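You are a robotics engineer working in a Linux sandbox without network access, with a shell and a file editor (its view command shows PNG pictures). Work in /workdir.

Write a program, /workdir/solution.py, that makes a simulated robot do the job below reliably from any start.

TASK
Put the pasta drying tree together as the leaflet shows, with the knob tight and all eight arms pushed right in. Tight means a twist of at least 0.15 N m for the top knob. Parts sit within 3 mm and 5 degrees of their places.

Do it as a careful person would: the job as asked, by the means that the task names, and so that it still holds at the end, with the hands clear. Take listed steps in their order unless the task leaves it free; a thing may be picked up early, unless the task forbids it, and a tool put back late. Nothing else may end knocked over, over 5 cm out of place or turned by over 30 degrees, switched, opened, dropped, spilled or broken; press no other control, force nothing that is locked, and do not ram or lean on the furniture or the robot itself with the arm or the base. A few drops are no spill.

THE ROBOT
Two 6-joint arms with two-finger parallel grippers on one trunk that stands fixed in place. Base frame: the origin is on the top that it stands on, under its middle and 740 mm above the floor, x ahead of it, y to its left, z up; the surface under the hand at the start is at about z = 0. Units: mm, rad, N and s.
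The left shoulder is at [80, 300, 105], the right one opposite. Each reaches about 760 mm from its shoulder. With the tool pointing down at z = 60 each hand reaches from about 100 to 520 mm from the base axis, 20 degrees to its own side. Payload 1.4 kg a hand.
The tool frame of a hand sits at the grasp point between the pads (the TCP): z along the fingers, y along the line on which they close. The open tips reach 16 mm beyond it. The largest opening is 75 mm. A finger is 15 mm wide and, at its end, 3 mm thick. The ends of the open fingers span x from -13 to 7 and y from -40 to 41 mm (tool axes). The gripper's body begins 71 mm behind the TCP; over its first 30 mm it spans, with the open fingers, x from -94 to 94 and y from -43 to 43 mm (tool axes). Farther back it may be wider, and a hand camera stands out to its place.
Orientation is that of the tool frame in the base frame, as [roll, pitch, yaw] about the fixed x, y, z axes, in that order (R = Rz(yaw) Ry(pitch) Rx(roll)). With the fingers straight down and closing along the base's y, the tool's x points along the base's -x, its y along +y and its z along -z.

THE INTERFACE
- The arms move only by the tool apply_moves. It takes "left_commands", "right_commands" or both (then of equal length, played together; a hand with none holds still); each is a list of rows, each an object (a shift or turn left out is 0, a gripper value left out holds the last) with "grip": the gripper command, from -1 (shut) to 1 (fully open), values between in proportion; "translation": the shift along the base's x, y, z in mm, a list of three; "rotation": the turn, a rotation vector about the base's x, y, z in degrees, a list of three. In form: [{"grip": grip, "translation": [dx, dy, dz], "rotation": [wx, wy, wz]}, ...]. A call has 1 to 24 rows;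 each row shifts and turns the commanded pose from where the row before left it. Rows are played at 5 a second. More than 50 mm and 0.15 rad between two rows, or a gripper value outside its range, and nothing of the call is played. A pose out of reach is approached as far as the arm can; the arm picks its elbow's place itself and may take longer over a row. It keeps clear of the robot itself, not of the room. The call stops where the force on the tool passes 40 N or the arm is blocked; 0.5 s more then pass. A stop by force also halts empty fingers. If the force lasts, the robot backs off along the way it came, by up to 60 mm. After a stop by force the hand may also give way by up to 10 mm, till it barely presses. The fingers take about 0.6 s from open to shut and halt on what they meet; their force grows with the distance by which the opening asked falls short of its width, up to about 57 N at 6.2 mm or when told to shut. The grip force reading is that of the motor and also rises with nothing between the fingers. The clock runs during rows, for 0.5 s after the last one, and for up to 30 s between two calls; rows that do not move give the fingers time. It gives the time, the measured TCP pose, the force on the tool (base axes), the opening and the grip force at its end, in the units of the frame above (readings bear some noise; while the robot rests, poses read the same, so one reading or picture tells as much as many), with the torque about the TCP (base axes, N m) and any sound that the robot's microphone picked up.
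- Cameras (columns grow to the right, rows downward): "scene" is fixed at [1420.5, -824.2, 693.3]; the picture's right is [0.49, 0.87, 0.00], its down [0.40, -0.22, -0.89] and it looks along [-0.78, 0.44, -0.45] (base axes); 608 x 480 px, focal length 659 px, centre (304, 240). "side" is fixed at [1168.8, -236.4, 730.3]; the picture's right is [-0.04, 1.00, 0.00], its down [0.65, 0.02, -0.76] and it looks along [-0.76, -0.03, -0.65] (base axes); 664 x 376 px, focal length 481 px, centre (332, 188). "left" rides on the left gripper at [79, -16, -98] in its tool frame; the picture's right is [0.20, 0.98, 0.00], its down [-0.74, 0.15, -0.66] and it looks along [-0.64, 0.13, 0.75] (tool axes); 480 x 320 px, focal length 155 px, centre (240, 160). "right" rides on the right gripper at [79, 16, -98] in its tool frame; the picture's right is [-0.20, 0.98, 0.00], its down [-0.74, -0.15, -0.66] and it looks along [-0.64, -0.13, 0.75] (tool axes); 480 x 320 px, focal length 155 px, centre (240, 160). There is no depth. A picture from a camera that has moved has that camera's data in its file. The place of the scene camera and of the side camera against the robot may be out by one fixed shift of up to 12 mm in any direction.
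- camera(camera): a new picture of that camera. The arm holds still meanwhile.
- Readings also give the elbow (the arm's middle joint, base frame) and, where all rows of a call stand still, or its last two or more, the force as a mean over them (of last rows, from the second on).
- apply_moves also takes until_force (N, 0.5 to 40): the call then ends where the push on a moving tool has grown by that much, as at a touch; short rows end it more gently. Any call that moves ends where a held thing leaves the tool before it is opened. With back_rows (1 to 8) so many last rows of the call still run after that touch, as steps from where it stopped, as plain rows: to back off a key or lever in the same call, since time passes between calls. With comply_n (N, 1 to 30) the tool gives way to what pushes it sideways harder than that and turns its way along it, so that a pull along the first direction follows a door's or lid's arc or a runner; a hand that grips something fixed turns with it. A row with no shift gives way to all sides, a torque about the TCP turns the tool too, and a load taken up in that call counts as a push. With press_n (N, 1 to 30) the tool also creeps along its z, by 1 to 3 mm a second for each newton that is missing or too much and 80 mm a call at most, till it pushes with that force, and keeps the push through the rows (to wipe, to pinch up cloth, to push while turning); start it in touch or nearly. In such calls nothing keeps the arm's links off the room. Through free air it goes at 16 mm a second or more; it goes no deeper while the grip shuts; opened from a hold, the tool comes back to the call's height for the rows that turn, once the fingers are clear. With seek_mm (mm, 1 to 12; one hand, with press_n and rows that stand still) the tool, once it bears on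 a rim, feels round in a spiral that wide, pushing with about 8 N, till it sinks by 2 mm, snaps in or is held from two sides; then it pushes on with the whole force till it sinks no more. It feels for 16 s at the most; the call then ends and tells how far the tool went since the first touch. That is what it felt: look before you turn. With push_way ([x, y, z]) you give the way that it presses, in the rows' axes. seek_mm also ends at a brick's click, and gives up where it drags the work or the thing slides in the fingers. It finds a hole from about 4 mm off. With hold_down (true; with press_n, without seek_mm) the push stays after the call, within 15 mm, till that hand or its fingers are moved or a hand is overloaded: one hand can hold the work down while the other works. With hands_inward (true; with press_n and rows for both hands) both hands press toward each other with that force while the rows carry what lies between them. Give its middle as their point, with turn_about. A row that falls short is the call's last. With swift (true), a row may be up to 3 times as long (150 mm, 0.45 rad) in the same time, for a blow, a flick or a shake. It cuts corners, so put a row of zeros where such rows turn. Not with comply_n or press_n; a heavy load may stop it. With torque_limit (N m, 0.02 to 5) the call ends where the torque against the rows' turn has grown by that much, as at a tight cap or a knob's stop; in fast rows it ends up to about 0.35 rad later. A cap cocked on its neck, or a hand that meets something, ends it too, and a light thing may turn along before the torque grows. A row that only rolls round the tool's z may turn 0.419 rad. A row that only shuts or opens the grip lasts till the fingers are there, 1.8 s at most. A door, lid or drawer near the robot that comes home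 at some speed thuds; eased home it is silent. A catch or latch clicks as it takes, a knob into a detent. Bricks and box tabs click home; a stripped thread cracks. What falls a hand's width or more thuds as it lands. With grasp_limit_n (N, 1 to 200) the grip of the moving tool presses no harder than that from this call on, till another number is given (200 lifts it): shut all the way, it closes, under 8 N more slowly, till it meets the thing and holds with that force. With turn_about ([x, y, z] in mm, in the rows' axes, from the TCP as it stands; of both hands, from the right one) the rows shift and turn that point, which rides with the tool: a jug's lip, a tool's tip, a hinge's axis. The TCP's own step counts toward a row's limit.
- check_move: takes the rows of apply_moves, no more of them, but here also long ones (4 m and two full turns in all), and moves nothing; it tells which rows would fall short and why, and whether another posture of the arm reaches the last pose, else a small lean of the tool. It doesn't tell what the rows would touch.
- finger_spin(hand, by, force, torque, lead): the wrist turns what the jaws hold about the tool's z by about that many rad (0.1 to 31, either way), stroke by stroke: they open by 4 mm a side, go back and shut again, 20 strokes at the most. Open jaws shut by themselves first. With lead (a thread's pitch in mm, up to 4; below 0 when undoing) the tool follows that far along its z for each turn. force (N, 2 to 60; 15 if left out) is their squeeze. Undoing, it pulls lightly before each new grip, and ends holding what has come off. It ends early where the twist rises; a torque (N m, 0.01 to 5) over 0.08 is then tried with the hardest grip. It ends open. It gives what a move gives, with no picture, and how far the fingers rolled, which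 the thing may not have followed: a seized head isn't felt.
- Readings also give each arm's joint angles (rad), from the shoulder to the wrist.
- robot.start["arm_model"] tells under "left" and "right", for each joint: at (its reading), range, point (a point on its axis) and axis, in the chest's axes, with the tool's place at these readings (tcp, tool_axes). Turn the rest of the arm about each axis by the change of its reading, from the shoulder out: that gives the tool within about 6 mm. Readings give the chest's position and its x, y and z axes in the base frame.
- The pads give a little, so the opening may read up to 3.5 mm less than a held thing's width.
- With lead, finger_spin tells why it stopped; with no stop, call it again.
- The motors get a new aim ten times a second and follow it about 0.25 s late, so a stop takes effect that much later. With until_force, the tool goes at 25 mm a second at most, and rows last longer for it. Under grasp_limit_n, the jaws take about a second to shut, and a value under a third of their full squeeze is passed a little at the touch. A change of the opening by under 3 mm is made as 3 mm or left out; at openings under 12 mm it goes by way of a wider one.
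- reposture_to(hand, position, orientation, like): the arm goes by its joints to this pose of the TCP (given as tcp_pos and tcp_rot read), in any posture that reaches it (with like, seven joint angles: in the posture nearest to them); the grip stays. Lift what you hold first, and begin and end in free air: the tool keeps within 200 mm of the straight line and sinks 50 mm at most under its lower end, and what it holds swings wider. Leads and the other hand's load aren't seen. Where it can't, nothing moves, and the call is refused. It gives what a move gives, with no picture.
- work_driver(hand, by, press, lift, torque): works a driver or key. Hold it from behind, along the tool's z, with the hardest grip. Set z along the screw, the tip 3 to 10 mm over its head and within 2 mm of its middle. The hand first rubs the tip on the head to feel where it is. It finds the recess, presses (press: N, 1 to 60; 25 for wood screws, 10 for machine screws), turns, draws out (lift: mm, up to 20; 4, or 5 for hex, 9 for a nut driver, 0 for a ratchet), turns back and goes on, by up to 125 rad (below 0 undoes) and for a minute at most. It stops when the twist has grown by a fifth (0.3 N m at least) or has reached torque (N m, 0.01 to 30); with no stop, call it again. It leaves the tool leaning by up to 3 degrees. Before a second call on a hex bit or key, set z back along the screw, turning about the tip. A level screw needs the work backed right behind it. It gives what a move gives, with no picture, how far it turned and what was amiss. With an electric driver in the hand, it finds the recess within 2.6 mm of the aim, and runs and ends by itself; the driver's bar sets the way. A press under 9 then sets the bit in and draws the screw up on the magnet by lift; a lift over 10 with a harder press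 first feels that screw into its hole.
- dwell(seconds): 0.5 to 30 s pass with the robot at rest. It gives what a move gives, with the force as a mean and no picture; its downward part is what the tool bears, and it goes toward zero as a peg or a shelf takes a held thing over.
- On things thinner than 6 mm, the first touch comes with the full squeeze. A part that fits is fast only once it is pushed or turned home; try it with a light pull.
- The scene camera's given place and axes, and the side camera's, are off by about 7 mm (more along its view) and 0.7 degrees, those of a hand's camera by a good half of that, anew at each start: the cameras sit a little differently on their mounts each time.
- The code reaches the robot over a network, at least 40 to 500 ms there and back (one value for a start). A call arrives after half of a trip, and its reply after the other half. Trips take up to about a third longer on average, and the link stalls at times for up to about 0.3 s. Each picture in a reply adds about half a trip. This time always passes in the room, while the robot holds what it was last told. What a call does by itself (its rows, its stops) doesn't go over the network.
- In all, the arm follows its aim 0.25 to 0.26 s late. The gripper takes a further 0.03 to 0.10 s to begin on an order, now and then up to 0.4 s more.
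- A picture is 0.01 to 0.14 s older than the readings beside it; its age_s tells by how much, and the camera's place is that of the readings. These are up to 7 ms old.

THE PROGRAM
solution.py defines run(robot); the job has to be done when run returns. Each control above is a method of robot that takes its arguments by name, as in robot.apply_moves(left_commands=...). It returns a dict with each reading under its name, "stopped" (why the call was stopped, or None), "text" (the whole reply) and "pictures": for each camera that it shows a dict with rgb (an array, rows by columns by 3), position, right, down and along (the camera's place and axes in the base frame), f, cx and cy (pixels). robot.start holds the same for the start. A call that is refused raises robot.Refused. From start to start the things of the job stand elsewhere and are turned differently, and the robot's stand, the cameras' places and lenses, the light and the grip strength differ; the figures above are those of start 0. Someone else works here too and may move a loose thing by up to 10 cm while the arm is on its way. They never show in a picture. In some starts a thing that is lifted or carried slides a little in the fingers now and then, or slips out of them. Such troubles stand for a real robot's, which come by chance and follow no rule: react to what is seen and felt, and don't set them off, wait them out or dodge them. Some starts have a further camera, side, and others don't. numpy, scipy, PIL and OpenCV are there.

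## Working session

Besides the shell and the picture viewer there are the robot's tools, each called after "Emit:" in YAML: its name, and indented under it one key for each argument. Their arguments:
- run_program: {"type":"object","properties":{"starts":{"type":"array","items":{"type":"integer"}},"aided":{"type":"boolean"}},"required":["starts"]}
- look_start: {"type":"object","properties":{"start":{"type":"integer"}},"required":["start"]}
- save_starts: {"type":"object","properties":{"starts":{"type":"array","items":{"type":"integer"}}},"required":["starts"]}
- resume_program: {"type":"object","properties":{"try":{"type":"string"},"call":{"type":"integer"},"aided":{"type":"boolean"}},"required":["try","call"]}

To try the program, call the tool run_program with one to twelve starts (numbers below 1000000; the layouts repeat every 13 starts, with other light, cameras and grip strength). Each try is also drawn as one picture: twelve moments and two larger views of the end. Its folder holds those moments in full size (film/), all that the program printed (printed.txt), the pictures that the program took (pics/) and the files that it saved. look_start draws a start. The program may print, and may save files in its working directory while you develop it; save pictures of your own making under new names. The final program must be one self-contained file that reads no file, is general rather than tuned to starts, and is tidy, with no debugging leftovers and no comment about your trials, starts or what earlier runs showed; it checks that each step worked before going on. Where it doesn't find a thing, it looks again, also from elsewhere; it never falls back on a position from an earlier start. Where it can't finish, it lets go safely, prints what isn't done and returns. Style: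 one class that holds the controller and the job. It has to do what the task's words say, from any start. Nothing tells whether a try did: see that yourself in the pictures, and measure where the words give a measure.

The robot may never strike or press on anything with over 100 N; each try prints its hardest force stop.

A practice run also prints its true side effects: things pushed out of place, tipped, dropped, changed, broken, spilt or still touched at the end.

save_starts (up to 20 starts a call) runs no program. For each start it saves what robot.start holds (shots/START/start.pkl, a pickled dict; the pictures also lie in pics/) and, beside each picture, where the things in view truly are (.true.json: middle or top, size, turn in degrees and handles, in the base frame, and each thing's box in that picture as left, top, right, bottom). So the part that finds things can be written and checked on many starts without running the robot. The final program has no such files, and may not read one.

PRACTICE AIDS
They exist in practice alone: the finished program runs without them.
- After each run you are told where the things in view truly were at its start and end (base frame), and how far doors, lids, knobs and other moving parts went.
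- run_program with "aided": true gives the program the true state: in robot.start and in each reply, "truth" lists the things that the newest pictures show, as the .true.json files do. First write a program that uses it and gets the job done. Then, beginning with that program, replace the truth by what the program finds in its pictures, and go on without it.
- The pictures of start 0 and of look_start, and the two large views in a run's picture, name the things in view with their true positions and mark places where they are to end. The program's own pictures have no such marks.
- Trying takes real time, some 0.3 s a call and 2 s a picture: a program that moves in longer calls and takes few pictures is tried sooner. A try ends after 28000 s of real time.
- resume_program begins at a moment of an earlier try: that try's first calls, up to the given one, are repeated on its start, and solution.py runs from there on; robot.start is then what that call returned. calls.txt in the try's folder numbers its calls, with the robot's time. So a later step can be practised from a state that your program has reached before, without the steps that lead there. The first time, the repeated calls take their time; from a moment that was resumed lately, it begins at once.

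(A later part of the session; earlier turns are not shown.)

```bash
cd /workdir; wc src/*.py; cat mk.sh
```

```text
   204   1003   9743 src/arms.py
   360   2044  18408 src/control.py
    86    569   5176 src/dev.py
    99    624   5457 src/finder.py
   318   1987  17615 src/job.py
   283   1564  10333 src/kin.py
   128    777   7236 src/knob.py
   161   1175   9276 src/picture.py
   205   1386  12385 src/room.py
   262   1734  12519 src/shapes.py
   352   2285  18979 src/world.py
    18     55    583 src/x1.py
    21    158   1245 src/x2.py
    36    290   2133 src/x3.py
    14     40    397 src/x4.py
    37    229   2168 src/x5.py
    53    412   3080 src/x6.py
  2637  16332 136733 total
#!/bin/bash
# mk.sh dev [checkpoint] | final
cd /workdir/src; ALL="kin.py shapes.py picture.py finder.py world.py room.py control.py job.py knob.py arms.py"
if [ "$1" = final ]; then cat $ALL | grep -v ' #D$' > ../solution.py
else cat $ALL dev.py > ../solution.py; [ -n "$2" ] && echo "RESUME = '/workdir/runs/$2'" >> ../solution.py; fi
python3 -m py_compile ../solution.py
```

```bash
cd /workdir; cat src/control.py
```

```text
# ---------------------------------------------------------------- the controller and the job

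class Failure(Exception):
    """A step didn't work."""


class NoWay(Failure):
    """An arm can't get to where it is wanted."""


# A part's seat is a pose in its base's frame. Coming from above, it meets the base at the height of the mouth when
# it is still depth above that seat, and passes over the base from clear on. Seated, it can turn by play degrees.
Joint = namedtuple('Joint', 'base seat mouth depth clear play')


class Assembler:
    """Drives the two arms and builds the tree."""

    JOINTS = {'upper foot': Joint('lower foot', rz(np.pi / 2), 30, 30, 30, (0, 0, 0.3)),
              'post': Joint('upper foot', shift(z=2), 30, 28, 28, (1, 1, 0.4)),
              'pale hub': Joint('post', shift(z=208), 290, 82, 92, (0.2, 0.2, 0.5)),
              'collar': Joint('post', shift(z=234), 290, 56, 66, (0, 0, 0)),
              'dark hub': Joint('post', shift(z=264) @ rz(np.pi / 4), 290, 26, 36, (0.2, 0.2, 0.5)),
              'knob': Joint('post', shift(z=298), 300, 2, 10, (0.2, 0.2, 0))}
    ASIDE = ((0, 0), (0, 0), (1, 0), (-1, 0), (0, 1), (0, -1))
    TRIES = 8

    DITHER = np.repeat([1.55, -1.42, 1.29, -1.17, 1.05, -0.94, 0.83, -0.72, 0.6, -0.45, 0, 0], 2)[:-1]
    DITHER_WAYS = np.array([1, 1, -1, 1, -1, 1])
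    PARKED = {hand: np.array([(azimuth, *bend, 72, 0, 0) for bend in ((-12, 65), (-30, 65), (15, 60)) for azimuth in ways])
              * DEG for hand, ways in zip(HANDS, ((10, 30, 55), (-25, -10, -40, -60)))}
    STATIONS = {'right': ((-30, -1), (0, -1), (30, -1), (25, 1), (-10, 1), (-45, 1)),
                'left': ((-70, -1), (-40, -1), (-10, -1), (20, -1))}

    def __init__(self, robot):
        self.robot, self.reply = robot, robot.start
        self.rng = np.random.default_rng(0)
        self.world = World(robot.start, self.rng)
        self.room = Room(self.world, self.rng)
        self.aim = {hand: read_pose(robot.start, hand) for hand in HANDS}
        self.sag, self.adrift = {hand: np.zeros(6) for hand in HANDS}, set()
        self.held, self.width = dict.fromkeys(HANDS), {}
        self.bracing = self.working = self.site = None
        self.arms = dict.fromkeys((hub, i) for hub in ('pale hub', 'dark hub') for i in range(4))
        self.explored = self.tight = self.checked = False

    # ------------------------------------------------------------ moving

    def call(self, name, **arguments):
        try:
            self.reply = getattr(self.robot, name)(**arguments)
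        except self.robot.Refused as refused:
            raise Failure(str(refused)) from refused
        for hand in HANDS:
            self.world.read(hand, ik(hand, read_pose(self.reply, hand)))
            self.world.opening[hand] = self.reply[hand + '_gripper_width']
        return self.reply

    def rows(self, hand, commands):
        poses = np.concatenate([self.aim[hand][None], fk(hand, commands)])
        turns = rotvec(poses[1:] @ inv(poses[:-1])) / DEG
        return {hand + '_commands': [{'translation': step.tolist(), 'rotation': turn.tolist()}
                                     for step, turn in zip(np.diff(poses[:, :3, 3], axis=0), turns)]}

    def play(self, hand, commands, vetted=True):
        """Plays joint commands, one for each row; long steps are split."""
        q = np.vstack([ik(hand, self.aim[hand]), np.clip(commands, Q_LOW + 0.02, Q_HIGH - 0.02)])
        far, turn = gap(fk(hand, q[:-1]), fk(hand, q[1:]))
        splits = np.ceil(np.maximum(far / 46, turn / 0.138) + 1e-9)
        times = np.concatenate([i + np.arange(1, n + 1) / n for i, n in enumerate(splits)])
        q = np.array([np.interp(times, np.arange(len(q)), joint) for joint in q.T]).T
        for first in range(0, len(q), 24):
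            batch = q[first:first + 24]
            if vetted:
                self.vet(hand, batch)
            reply = self.call('apply_moves', **self.rows(hand, batch))
            self.aim[hand] = fk(hand, batch[-1])
            halted = reply['stopped'] or 'out of reach' in reply['text']
            if halted:
                self.aim[hand] = read_pose(reply, hand)
                self.adrift.add(hand)
            self.check_holds()
            if halted or 'leant on' in reply['text']:
                raise Failure(f'a move of the {hand} arm was hindered')

    def vet(self, hand, commands):
        """Asks the robot about moves that pass close to itself, and keeps farther from what it objects to."""
        world, room = self.world, self.room
        if room.rooms(hand, commands, hand_balls(hand, 75), None, [world.arm_balls(OTHER[hand])]).min() < 40:
            text = self.robot.check_move(**self.rows(hand, commands))['text']
            short = re.search(r'fall short: row (\d+)', text)
            if short:
                if 'other arm' in text:
                    room.elbow_room += 10
                else:
                    room.body_room += 3
                    room.refused[hand].append(ik(hand, world.arm(hand, commands[int(short.group(1)) - 1])[0]))
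                raise NoWay(f'the {hand} arm would come too near the robot')

    def check_holds(self):
        for hand, part in self.held.items():
            if part and self.world.opening[hand] < self.width[hand] - 5:
                self.held[hand] = None
                self.world.lose(part)
                raise Failure(f'the {part.name} slipped out of the fingers')

    def effort(self, hand, q):
        """How far the command has to lie beyond the readings to carry the load."""
        frames, part, torque = chain(hand, q), self.held[hand], 0
        if part:
            torque = torques(frames, apply(frames[-1] @ part.pose, part.shape.middle), part.shape.weight * EZ)
        return SAG + self.sag[hand] + torque / STIFFNESS

    def track(self, hand, readings):
        """Commands that lead the readings by the joints' friction."""
        q = self.world.joints[hand]
        lead = np.clip((ik(hand, self.aim[hand]) - self.effort(hand, q) - q) / friction(hand, q), -1, 1)
        commands = []
        for wanted in readings:
            lead, q = np.clip(lead + (wanted - q) / (0.12 * DEG), -1, 1), wanted
            commands.append(q + self.effort(hand, q) + friction(hand, q) * lead)
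        return np.array(commands)

    def follow(self, hand, path, pace=42.0, vetted=True):
        """Goes through true joint angles, slowly at both ends."""
        readings = np.array([self.world.joints[hand]] + [self.world.readings_for(hand, T) for T in fk(hand, path[1:])])
        marks = np.r_[0, np.cumsum(norm(np.diff(readings, axis=0) * JOINT_REACH) + 1e-6)]
        stops = [0.0]
        while stops[-1] < marks[-1]:
            stops.append(stops[-1] + min(pace, 8 + stops[-1], 5 + 0.45 * (marks[-1] - stops[-1])))
        stops += [marks[-1]] * 2
        if marks[-1] > 0.5:
            readings = np.array([np.interp(stops[1:], marks, joint) for joint in readings.T]).T
            self.play(hand, self.track(hand, readings), vetted)

    def slide(self, hand, *poses, pace=18.0, vetted=True):
        """Goes in straight lines through true tool poses."""
        stops = [self.world.place(hand)]
        for T in poses:
            stops += list(blend(stops[-1], T, np.linspace(0, 1, int(gap(stops[-1], T)[0] / 15) + 2)[1:]))
        self.follow(hand, ik(hand, np.array(stops)), pace, vetted)

    def back_out(self, hand, *poses):
        """Slides out of a tight place, as far as the robot allows, and goes on if that is cut short."""
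        for _ in range(3):
            with suppress(Failure):
                return self.slide(hand, *poses, vetted=False)

    def shake(self, hand, readings, lag=0):
        """Goes to some readings with a dying shake, which frees the joints of their friction."""
        strokes = np.outer(self.DITHER, friction(hand, readings) * self.DITHER_WAYS)
        self.play(hand, readings + self.effort(hand, readings) + strokes + lag)

    def realign(self, hand):
        """After a move was cut short, finds the commanded pose again from where a shake leaves the arm."""
        self.sag[hand] = np.zeros(6)
        self.shake(hand, self.world.joints[hand])
        self.aim[hand] = fk(hand, self.world.joints[hand] + self.effort(hand, self.world.joints[hand]))
        self.adrift.discard(hand)

    def settle(self, hand, T, learning=0.6):
        """Comes to rest at a true pose, and learns from what is left how far the joints sag there."""
        wanted = self.world.readings_for(hand, T)
        self.shake(hand, wanted)
        self.sag[hand] += learning * np.clip(wanted - self.world.joints[hand], -DEG, DEG)

    def ease(self, hand, T):
        """Goes a short way straight to a true pose, without lagging aside."""
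        wanted = self.world.readings_for(hand, T)
        self.shake(hand, wanted, np.outer(ramp(np.arange(len(self.DITHER)), 13, 0), self.world.joints[hand] - wanted))

    def centre(self, hand, tool, tip, way, cameras):
        """Lines up the held part's tip with a way that it is to go; tool gives the pose for that, as last seen."""
        def miss():
            point = apply(self.held[hand].pose, tip)
            return norm(np.cross(apply(self.world.place(hand), point) - apply(tool(), point), way))
        for _ in range(3):
            for _ in range(3):
                self.settle(hand, tool())
                if miss() < 0.9:
                    break
            self.look(*cameras)
            self.say('  centred %.1f' % miss()) #D
            if miss() < 1.2:
                break

    def approach(self, hand, T, way):
        """Comes to a true pose along a way, and on the last stretch makes up for what the arm lags."""
        self.slide(hand, moved(T, -1.5 * way), moved(T, -way))
        self.sag[hand] += np.clip(self.world.readings_for(hand, moved(T, -way)) - self.world.joints[hand], -DEG, DEG)
        self.slide(hand, T)

    def grip(self, hand, opening, force=200):
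        self.call('apply_moves', **{hand + '_commands': [{'grip': float(np.clip(opening / 37.5 - 1, -1, 1))}] * 2},
                  grasp_limit_n=force)
        return self.world.opening[hand]

    def posture(self, hand):
        return ik(hand, self.world.place(hand))

    def carried(self, hand, opening):
        """The balls of a hand and of what it holds, in the tool's frame."""
        part, balls = self.held[hand], [hand_balls(hand, opening)]
        if part:
            balls.append(np.column_stack([carry(part.pose, part.shape.balls), part.shape.balls[:, 3]]))
        return np.vstack(balls)

    def arm_at(self, hand, tools):
        """The balls of an arm and of what it holds, at these tool poses."""
        centres, radii = arm_balls(chain(hand, ik(hand, np.array(tools))), self.carried(hand, 75))
        return centres.reshape(-1, 3), np.tile(radii, len(tools))

    def freedom(self, hand, reserved=()):
        """The room that an arm has at any joint angles, as things stand and with some balls reserved."""
        return partial(self.room.rooms, hand, carried=self.carried(hand, self.world.opening[hand]),
                       scene=self.room.scene([self.held[hand]]), others=[self.world.arm_balls(OTHER[hand]), *reserved])

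    def go(self, hand, goal):
        """Goes to true joint angles by a free way."""
        for _ in range(4):
            path = self.room.route(hand, self.posture(hand), goal, self.freedom(hand))
            if path is None:
                break
            self.sag[hand] *= np.exp(-norm(path[-1] - path[0]))
            with suppress(NoWay):
                self.follow(hand, path)
                return self.realign(hand) if hand in self.adrift else None
        raise NoWay(f'there is no free way for the {hand} arm')

    def park(self, hand, reserved=()):
        """Draws an arm up and out of the other one's way."""
        rooms = np.minimum(self.freedom(hand, reserved)(self.PARKED[hand]), (30, 30, 30, 45))
        self.go(hand, self.PARKED[hand][(3 * rooms[:, :3].min(1) + rooms[:, 3]).argmax()])

    def travel(self, hand, *tools):
        """Goes to the first of some tool poses; the other arm makes room for all of them, unless it is bracing."""
        q, other = ik(hand, np.array(tools)), OTHER[hand]
        self.working = hand, q[-1]
        if self.bracing != other:
            if self.freedom(hand)(q)[:, 3].min() > 20:
                with suppress(NoWay):
                    return self.go(hand, q[0])
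            reserved = [self.arm_at(hand, tools)]
            try:
                self.park(other, reserved)
            except NoWay:
                self.park(hand)
                self.park(other, reserved)
        self.go(hand, q[0])

    # ------------------------------------------------------------ looking

    def snap(self, camera):
        return self.world.develop(camera, self.robot.camera(camera=camera)['pictures'][camera])

    def look(self, *cameras):
        """Takes pictures; gives the parts that they show where these are thought to be."""
        return set().union(*(self.world.see(camera, self.snap(camera)) for camera in cameras))

    def expect(self, part, *cameras):
        """True if a part, or the tree that it is built into, shows in its place. If it plainly isn't there, the step
        fails."""
        world, root = self.world, part.root()
        signs = {other for other in world.family(root) if part.fitted and other.fitted} | {part}
        if any(signs & self.look(*cameras) for _ in range(3)):
            return True
        if part.misses > 1:
            self.look(*(camera for camera in world.cameras if camera not in HANDS))
        if part.misses > 1:
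            if not part.fitted:
                world.lose(root if root.misses > 1 and not root.fitted else part)
            raise Failure(f"the {part.name} isn't where it was")
        return False

    def view(self, hand, targets, near, far, liking, reserved=()):
        """Takes a hand's camera to where it shows these points, clear of reserved balls. True if it got there."""
        candidates = self.room.viewpoints(hand, targets.mean(0), near, far, liking)[:350]
        candidates = candidates[self.freedom(hand, reserved)(candidates).min(1) > 18][:40] if len(candidates) else candidates
        shown = [self.world.shows(hand, T, targets) for T in fk(hand, candidates)]
        for i in np.argsort(np.arange(len(shown)) / 120 - np.array(shown))[:3]:
            if shown[i] >= 0.5:
                with suppress(NoWay):
                    self.go(hand, candidates[i])
                    return True
        return False

    def look_at(self, place, near=200, far=330, side=0 * EZ):
        """Looks down on a place, best from one side, with the nearest hand that can. Gives the parts seen."""
        ring = place + 40 * rz(circle(6))[:, :3, 0]
        for hand in sorted(HANDS, key=lambda hand: norm(BASE[hand] - place) + 1000 * bool(self.held[hand])):
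            if self.view(hand, ring, near, far, lambda away: 3 * away @ (EZ + side)):
                return self.chart(hand)
        return set()

    def scout(self, place):
        """Looks at a place from all round, and maps the room anew."""
        for side in rz(circle(4))[:, :3, 0]:
            self.look_at(place, 250, 450, 0.6 * side)
        self.room.remap()

    def locate(self, part):
        """Looks for a thing until its place is known: where it was last, at patches that weren't made out, and
        all over the table."""
        world, room, root = self.world, self.room, part.root()
        if root.found and root.misses < 2:
            return
        last = apply(world.place(root), root.shape.middle) * [1, 1, 0]
        self.look(*world.cameras)
        places = [np.r_[cell, 0] for cell in room.cells[::20, ::20][room.table[::20, ::20] > 0]]
        hints = [hint for hints in world.hints.values() for hint in hints if room.lookup(room.table, hint[None, :2]) > 0]
        for place in [last] * bool(root.play.any()) + [p for some in (hints, places)
                                                 for p in sorted(some, key=lambda p: norm(p - last))]:
            if root.found and root.misses < 2:
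                return
            self.say('SEARCH', root.name, place) #D
            self.look_at(place)
        if not root.found or root.misses > 1:
            raise Failure(f"the {root.name} isn't to be found")

    def rise(self, hand):
        """Goes up from the start, leaning the tool as the wrist needs it. An arm that is swung aside keeps its hand
        narrow and turned away from the middle of the table."""
        start, azimuth = read_pose(self.reply, hand), self.world.joints[hand][0]
        facing = rz(azimuth)
        heights = np.linspace(start[2, 3], 345, 12)
        lean = facing @ ry(-np.interp(heights, (start[2, 3], 250, 345), (0, 34, 55)) * DEG) @ inv(facing)
        commands = ik(hand, moved(lean @ pose(start[:3, :3]), start[:3, 3] + np.outer(heights - start[2, 3], EZ)))
        commands += azimuth * np.outer(ramp(np.arange(12), -1, 2), (0.15, 0, 0, 0, -0.16, -0.6))
        self.grip(hand, 4)
        self.play(hand, np.vstack([commands[:1], commands, commands[-1:], commands[-1:]]))

    def chart(self, camera):
        picture = self.snap(camera)
        self.room.note(camera, picture)
        return self.world.see(camera, picture)

    def explore(self):
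        """Finds the parts and maps the table, sweeping each hand's camera over it from above all that stands there."""
        world = self.world
        for camera in world.cameras if not self.room.views else ():
            picture = world.develop(camera, self.robot.start['pictures'][camera])
            world.see(camera, picture)
            if camera not in HANDS:
                self.room.note(camera, picture)
        for hand in HANDS:
            if world.place(hand)[2, 3] < 300:
                self.rise(hand)
            self.grip(hand, 75)
        for camera in world.cameras:
            self.look(camera) if camera in HANDS else self.chart(camera)
        for hand, stations in self.STATIONS.items():
            for azimuth, side in stations:
                with suppress(NoWay):
                    goal = np.array([azimuth, 1, 72, 75, -29 * side, 108 * side]) * DEG
                    self.follow(hand, np.array([self.posture(hand), goal]), 60)
                    self.chart(hand)
        self.room.remap()
        self.explored = True
```

```bash
cd /workdir; cat src/job.py
```

```text
    # ------------------------------------------------------------ choosing grasps

    BACK, UP = 58, 40 * EZ

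    @staticmethod
    def gape(width, way=EZ):
        """The opening with which the fingers come to a thing of this width and leave it, by the way that it moves."""
        return min(75.0, width + (22 if width > 20 else 12 if unit(way)[2] > 0.5 else 34))

    def strain(self, hand, stages, opening, scene):
        """What it costs to pass through tool poses (stage, choice); infinite where it can't be done."""
        q = ik(hand, stages)
        spare = leeway(q).min(0) / self.room.LEEWAY
        cost = np.where(spare > 0.6, 12 * ramp(spare, 5, 0) ** 3 + 25 * ramp(spare, 1, 0.6), np.inf)
        wrist = norm((stages @ pose(p=-TOOL))[..., :2, 3] - BASE[hand][:2]).min(0)
        cost += 4 * ramp(wrist, 150, 50) ** 2 + 2 * ramp(q[..., 2].min(0), 55 * DEG, 20 * DEG) ** 2
        cost += 6 * ramp(np.abs(q[..., 4]).max(0), 55 * DEG, 85 * DEG) ** 2
        for failed in self.room.shunned[hand]:
            cost += 5 * ramp(norm((q[0] - failed) * JOINT_REACH), 150, 30)
        room, balls = np.full(len(cost), np.inf), hand_balls(hand, opening)
        others = [self.world.arm_balls(OTHER[hand])] * (self.bracing == OTHER[hand])
        for stage in q:
            fit = np.isfinite(cost)
            if fit.any():
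                room[fit] = np.minimum(room[fit], self.room.rooms(hand, stage[fit], balls, scene, others).min(1))
                cost[room < -2] = np.inf
        return cost + 5 * ramp(room, 12, 0) ** 2 + 25 * ramp(room, 2, -2)

    def fitness(self, hand, tools, way, width, scene):
        """The cost of tool poses at which a part is taken or left. If it moves sideways, the camera has to lead."""
        sideways = unit(way)[2] < 0.5
        cost, leads = np.full(len(tools), np.inf), (tools[:, :3, 0] @ unit(way) <= -0.4) | ~sideways
        T = tools[leads]
        stages = np.array([T, T @ shift(z=-self.BACK), moved(T, way)])
        cost[leads] = self.strain(hand, stages, self.gape(width, way), scene)
        return cost + sideways * (3 * ramp(tools[:, :3, 2] @ unit(way), -0.35, 0.1) + 2 * tools[:, 2, 1] ** 2)

    def rate(self, hand, part, places, way):
        """For each grasp of a part: the least cost of having it at one of these places, from where it moves by
        way, and the grasp's symmetric twin that has this cost."""
        poses, widths, _ = part.shape.grasps
        twins = part.shape.symmetries[:, None] @ poses
        tools = (np.reshape(places, (-1, 1, 1, 4, 4)) @ twins).reshape(-1, len(poses), 4, 4)
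        cost, scene = np.full(tools.shape[:2], np.inf), self.room.scene([part])
        for width in np.unique(widths):
            chosen = (widths == width) & (tools[..., 2, 2] < 0.6)
            cost[chosen] = self.fitness(hand, tools[chosen], way, width, scene)
        return cost.min(0), twins[cost.argmin(0) % len(twins), np.arange(len(poses))]

    def rates(self, part, places, way=UP):
        return {hand: self.rate(hand, part, places, way) for hand in HANDS}

    def rates_here(self, part):
        return self.rates(part, self.world.place(part), self.way_out(part))

    def way_out(self, part):
        """The move that frees a part: out of its socket, or upward and, from the end of an arm's reach, nearer."""
        place = self.world.place(part)[:3, 3]
        if part.parent and part.root().fitted:
            return 40 * unit((place - self.world.place(part.parent)[:3, 3]) * [1, 1, 0])
        inward = min((base - place for base in BASE.values()), key=norm)
        return self.UP + 20 * unit(inward) * (norm(inward) > 660 and not part.parent)

    @staticmethod
    def choose(part, start, goal):
        """The best grasp to take a part from one rated place to another: its cost, hand, pose and width."""
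        _, widths, costs = part.shape.grasps
        totals = {hand: costs + start[hand][0] + goal[hand][0] for hand in HANDS}
        hand = min(totals, key=lambda hand: totals[hand].min())
        best = totals[hand].argmin()
        return totals[hand][best], hand, start[hand][1][best], widths[best]

    def twins(self, hand, goals, way):
        """Goals for the held part with their symmetric twins, and what each costs."""
        part = self.held[hand]
        goals = (np.reshape(goals, (-1, 1, 4, 4)) @ part.shape.symmetries).reshape(-1, 4, 4)
        return goals, self.fitness(hand, goals @ inv(part.pose), way, self.width[hand], self.room.scene([part]))

    def twin(self, hand, goals, way):
        """That one of the goals and their twins which best suits the part as it is held."""
        goals, cost = self.twins(hand, goals, way)
        if np.isinf(cost.min()):
            raise Failure(f"the {self.held[hand].name} can't be put in its place as it is held")
        return goals[cost.argmin()]

    def spots(self, part, count):
        """Some poses in which a part could lie on the table, clear of everything and of the tree's site."""
        rng, room, shape, n = self.rng, self.room, part.shape, 4000
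        spots = shift(rng.uniform(80, 620, n), rng.uniform(-700, 220, n)) @ rz(rng.uniform(0, 2 * np.pi, n))
        spots = spots @ np.array(shape.rests)[rng.integers(len(shape.rests), size=n)]
        centres, radii = carry(spots, shape.balls), shape.balls[:, 3]
        apart = np.minimum(room.lookup(room.table, centres[..., :2]), norm(centres - self.site[:3, 3]) - 125)
        for other, T in room.scene([part]):
            apart = np.minimum(apart, to_boxes(apply(inv(T), centres), other.boxes))
        return spots[np.argsort(-np.minimum((apart - radii).min(1), 30), kind='stable')[:count]]

    # ------------------------------------------------------------ taking and leaving

    def fetch(self, part, goals, way=UP):
        """Gets a part into a hand that can take it to one of the goals, by way of the table if need be."""
        for hand, held in self.held.items():
            if held is part and self.twins(hand, goals, way)[1].min() < 20:
                return hand
            if held:
                self.put(hand, self.spots(held, 400))
        for fair in (14, 20, 26, 32):
            self.locate(part)
            start, goal = self.rates_here(part), self.rates(part, goals, way)
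            direct, detours = self.choose(part, start, goal), []
            for spot in self.spots(part, 150) if direct[0] > fair else ():
                between = self.rates(part, spot)
                first = self.choose(part, start, between)
                detours.append((first[0] + min(self.choose(part, between, goal)[0], 1000) + 5, first, spot))
                if detours[-1][0] < fair:
                    break
            cost, first, spot = min(detours, key=lambda detour: detour[0], default=(np.inf, None, None))
            self.say('FETCH', part.name, 'direct %.1f' % direct[0], direct[1], 'detour %.1f' % cost, first and (round(first[0], 1), first[1], spot[:3, 3])) #D
            if min(direct[0], cost) > 2 * fair:
                self.scout(apply(self.world.place(part), part.shape.middle))
            elif direct[0] < cost:
                self.pick(direct[1], part, *direct[2:])
                return direct[1]
            else:
                self.pick(first[1], part, *first[2:])
                self.put(first[1], spot)
        raise Failure(f'there is no way to grasp the {part.name}')

    def take(self, hand, part, grasp, width, opening, force):
        """Closes the fingers on a part, with the tool at a pose in the part's frame."""
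        world = self.world
        planned = world.place(part) @ grasp
        self.say('TAKE', hand, part.name, untwist(grasp) * U, ik(hand, planned) / DEG) #D
        self.grip(hand, opening)
        self.travel(hand, planned @ shift(z=-self.BACK), planned)
        if not self.expect(part, hand):
            raise Failure(f"the {part.name} doesn't show")
        tool = world.place(part) @ grasp
        self.say('hover', untwist(inv(planned) @ tool) * U, np.sqrt(np.diag(world.doubt(part, hand))) * U) #D
        if gap(tool, planned)[0] > 15 or gap(tool, planned)[1] > 8 * DEG:
            raise Failure(f'the {part.name} has moved')
        try:
            self.approach(hand, tool, 24 * tool[:3, 2])
            self.expect(part, hand)
            miss, turn = gap(world.place(hand), world.place(part) @ grasp)
            self.say('at grasp', untwist(inv(world.place(hand)) @ world.place(part) @ grasp) * U) #D
            if miss > 12 or turn > 8 * DEG:
                raise Failure(f'the {part.name} has moved')
            if miss > 3 or part.fitted:
                self.settle(hand, world.place(part) @ grasp)
            if not width - 5 < self.grip(hand, 0, force) < width + 3:
                raise Failure(f'the fingers missed the {part.name}')
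        except Failure:
            self.release(hand, opening)
            world.jog(part, 3)
            raise

    def pick(self, hand, part, grasp, width):
        """Takes a part and lifts it."""
        world, way = self.world, self.way_out(part)
        self.take(hand, part, grasp, width, self.gape(width, way), 8 if part.name == 'dowel' else 40)
        world.hold(part, hand)
        world.loosen(part, sigmas((0.7, 4, 0.7), (4, 1.5, 4)), world.place(hand))
        world.constrain(part, hand, grasp, world.place(hand), sigmas((np.inf, 0.4, np.inf), (0.5, np.inf, 0.5)))
        self.held[hand], self.width[hand] = part, width
        self.slide(hand, moved(world.place(hand), way))
        self.examine(hand)
        self.say('lifted', world.opening[hand], untwist(part.pose @ grasp) * U, np.sqrt(np.diag(world.doubt(part, hand))) * U) #D

    def examine(self, hand):
        """Finds how the held part sits in the fingers, where it may have slid."""
        part = self.held[hand]
        for scale in (0.5, 5, 12):
            self.world.jog(part, scale)
            if part in self.look(hand):
                return
        self.call('dwell', seconds=0.5)
        self.check_holds()
        if part.misses > 1:
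            raise Failure(f"the {part.name} doesn't show in the fingers")

    def release(self, hand, opening):
        self.held[hand] = None
        self.grip(hand, opening)
        self.back_out(hand, self.world.place(hand) @ shift(z=-self.BACK))

    def put(self, hand, goals):
        """Sets the held part down on the table."""
        world, part = self.world, self.held[hand]
        goal = self.twin(hand, goals, self.UP)
        self.travel(hand, moved(goal, self.UP) @ inv(part.pose), goal @ inv(part.pose))
        with suppress(Failure):
            self.examine(hand)
        self.check_holds()
        self.slide(hand, moved(goal, -1.5 * EZ) @ inv(part.pose))
        self.say('put', part.name, untwist(inv(goal) @ world.place(part)) * U) #D
        world.lay(part, goal, sigmas((4, 4, 0), (0, 0, 2.5)))
        self.release(hand, self.gape(self.width[hand]))
        self.expect(part, hand)

    # ------------------------------------------------------------ the feet, the post and what goes on it

    def choose_site(self):
        """Where the lower foot is to lie, and the parts that are in the way there. The tree mustn't come between
        an arm and the parts that it has to fetch, and the post should go in without being laid down again."""
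        world, room, post = self.world, self.room, self.world.part['post']
        x, y, yaw = grid(np.arange(200, 440, 15), np.arange(-280, 40, 15), circle(24)[:12])
        sites, foot = shift(x, y) @ rz(yaw), world.part['lower foot'].shape.balls[:, :3]
        cross = carry(sites, np.vstack([foot, apply(rz(np.pi / 2), foot)]))
        cost = np.hypot(x - 310, y + 100) / 20 + 100 * ramp(room.lookup(room.table, cross[..., :2]).min(1), 25, 5)
        nearness = {}
        for part in (part for part in world.parts if part.name != 'lower foot'):
            T, balls = world.place(part), cross[:, :len(foot) * (1 if part.name == 'upper foot' else 2)]
            nearness[part] = ramp(to_boxes(apply(inv(T), balls), part.shape.boxes).min(1), 40, 20)
            cost += (8 if part.name in world.part else 100) * nearness[part]
            if part.name not in ('upper foot', 'post', 'dowel'):
                reach = to_segment(sites[:, :3, 3], min(BASE.values(), key=lambda base: norm(base - T[:3, 3])), T[:3, 3])
                cost += 12 * ramp(reach, 230 if part.name == 'rack' else 150, 50) ** 2
        start, totals = self.rates_here(post), {}
        for i in np.argsort(cost)[:150]:
            goal = self.rates(post, sites[i] @ shift(z=2))
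            totals[i] = cost[i] + min(self.choose(post, start, goal)[0], 12 + min(goal['right'][0].min(), 12))
        best = min(totals, key=totals.get)
        self.say('site', totals[best], x[best], y[best], yaw[best] / DEG, [(p.name, n[best]) for p, n in nearness.items() if n[best]]) #D
        return sites[best], [part for part, near in nearness.items() if near[best] > 0.5]

    def lay_foot(self):
        """Clears a site that both arms reach well, and lays the lower foot there."""
        world, foot = self.world, self.world.part['lower foot']
        for body in world.bodies:
            if body.shape:
                self.locate(body)
        self.site, blockers = self.choose_site()
        for part in blockers:
            spots = self.spots(part, 8)
            self.put(self.fetch(part, spots), spots)
        self.put(self.fetch(foot, self.site), self.site)
        foot.fitted = True

    def watch(self, hand, points, tools, near, liking):
        """Brings the other hand's camera to where it shows these points, if it can. Gives the cameras that do."""
        watched = self.view(OTHER[hand], points, near, near + 130, liking, [self.arm_at(hand, tools)])
        return [hand] + [OTHER[hand]] * watched

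    def mate(self, hand, joint, seat):
        """Lowers the held part into a twin of its seat, watched by both hands. Where it sticks, it is lifted a little,
        lined up anew and tried a little to one side. Gives the cameras that show it."""
        world, part, base = self.world, self.held[hand], self.world.part[joint.base]
        nose = (joint.mouth - joint.depth) * EZ
        tip, above = apply(inv(seat), nose), joint.clear + 12

        def tool(height, aside=(0, 0)):
            return world.place(base) @ moved(seat, (*aside, height)) @ inv(part.pose)

        def offset():
            return apply(inv(world.place(base)) @ world.place(part), tip) - nose

        def lower(height, aside):
            """Gives the height at which the part stops."""
            for height in [*np.arange(height - 6, 0, -18), -4]:
                self.ease(hand, tool(height, aside))
                self.say('  eased', height, aside, offset(), self.reply[hand + '_ft_force']) #D
                if offset()[2] > height + 3.5:
                    break
            world.jog(base, 0.5)
            world.jog(part, 0.5)
            seen = self.look(*cameras)
            self.say('  looked', offset(), part in seen, base in seen) #D
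            return offset()[2]

        planned = tool(above)
        self.travel(hand, planned, tool(0))
        self.examine(hand)
        mouth = apply(world.place(base), np.outer(joint.mouth + np.array([-12, 0, 12]), EZ))
        own = unit(world.place(world.cameras[hand])[:3, 3] - mouth[1])
        cameras = self.watch(hand, mouth, [tool(joint.depth), tool(0), tool(above)], 130,
                             lambda away: -3 * (away @ own) ** 2 - 2 * away[:, 2] ** 2)
        self.expect(base, *cameras)
        self.say('MATE', part.name, cameras, offset(), ik(hand, tool(0)) / DEG) #D
        if gap(planned, tool(above))[0] > 25 or gap(planned, tool(above))[1] > 15 * DEG:
            raise Failure(f'the {base.name} has moved')
        try:
            height = joint.depth
            self.slide(hand, tool(above), tool(height + 5))
            for aside in self.ASIDE:
                self.centre(hand, partial(tool, height + 5, aside), tip, EZ, cameras)
                height = lower(height, aside)
                if height < min(3.5, 0.8 * joint.depth):
                    return cameras
                height = min(height, joint.depth + 2)
                self.slide(hand, moved(world.place(hand), 4 * EZ), tool(height + 5))
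            raise Failure(f"the {part.name} doesn't go in")
        except Failure:
            if self.held[hand]:
                self.back_out(hand, tool(above))
            else:
                self.seat(part, joint, [hand])
            raise

    def seat(self, part, joint, cameras):
        """Leaves a part in its seat, and makes sure that it stays there."""
        world, hand = self.world, cameras[0]
        world.reset(part, world.part[joint.base], joint.seat, sigmas(0.5, 0.7),
                    scatter(sigmas((0.25, 0.25, 0.05), joint.play)))
        self.release(hand, self.gape(self.width[hand]))
        world.jog(part, 0.5)
        if part not in self.look(*cameras) and part not in self.look_at(apply(world.place(part), part.shape.middle)):
            self.expect(part, *HANDS)
        self.say('SEATED', part.name, part.misses, untwist(inv(joint.seat) @ part.pose) * U, self.true(part.name)) #D
        part.fitted = True

    def fit(self, name):
        world, joint = self.world, self.JOINTS[name]
        part, base, way = world.part[name], world.part[joint.base], (joint.clear + 12) * EZ
        self.locate(base)
        hand = self.fetch(part, world.place(base) @ joint.seat, way)
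        seat = inv(world.place(base)) @ self.twin(hand, world.place(base) @ joint.seat, way)
        self.seat(part, joint, self.mate(hand, joint, seat))
```

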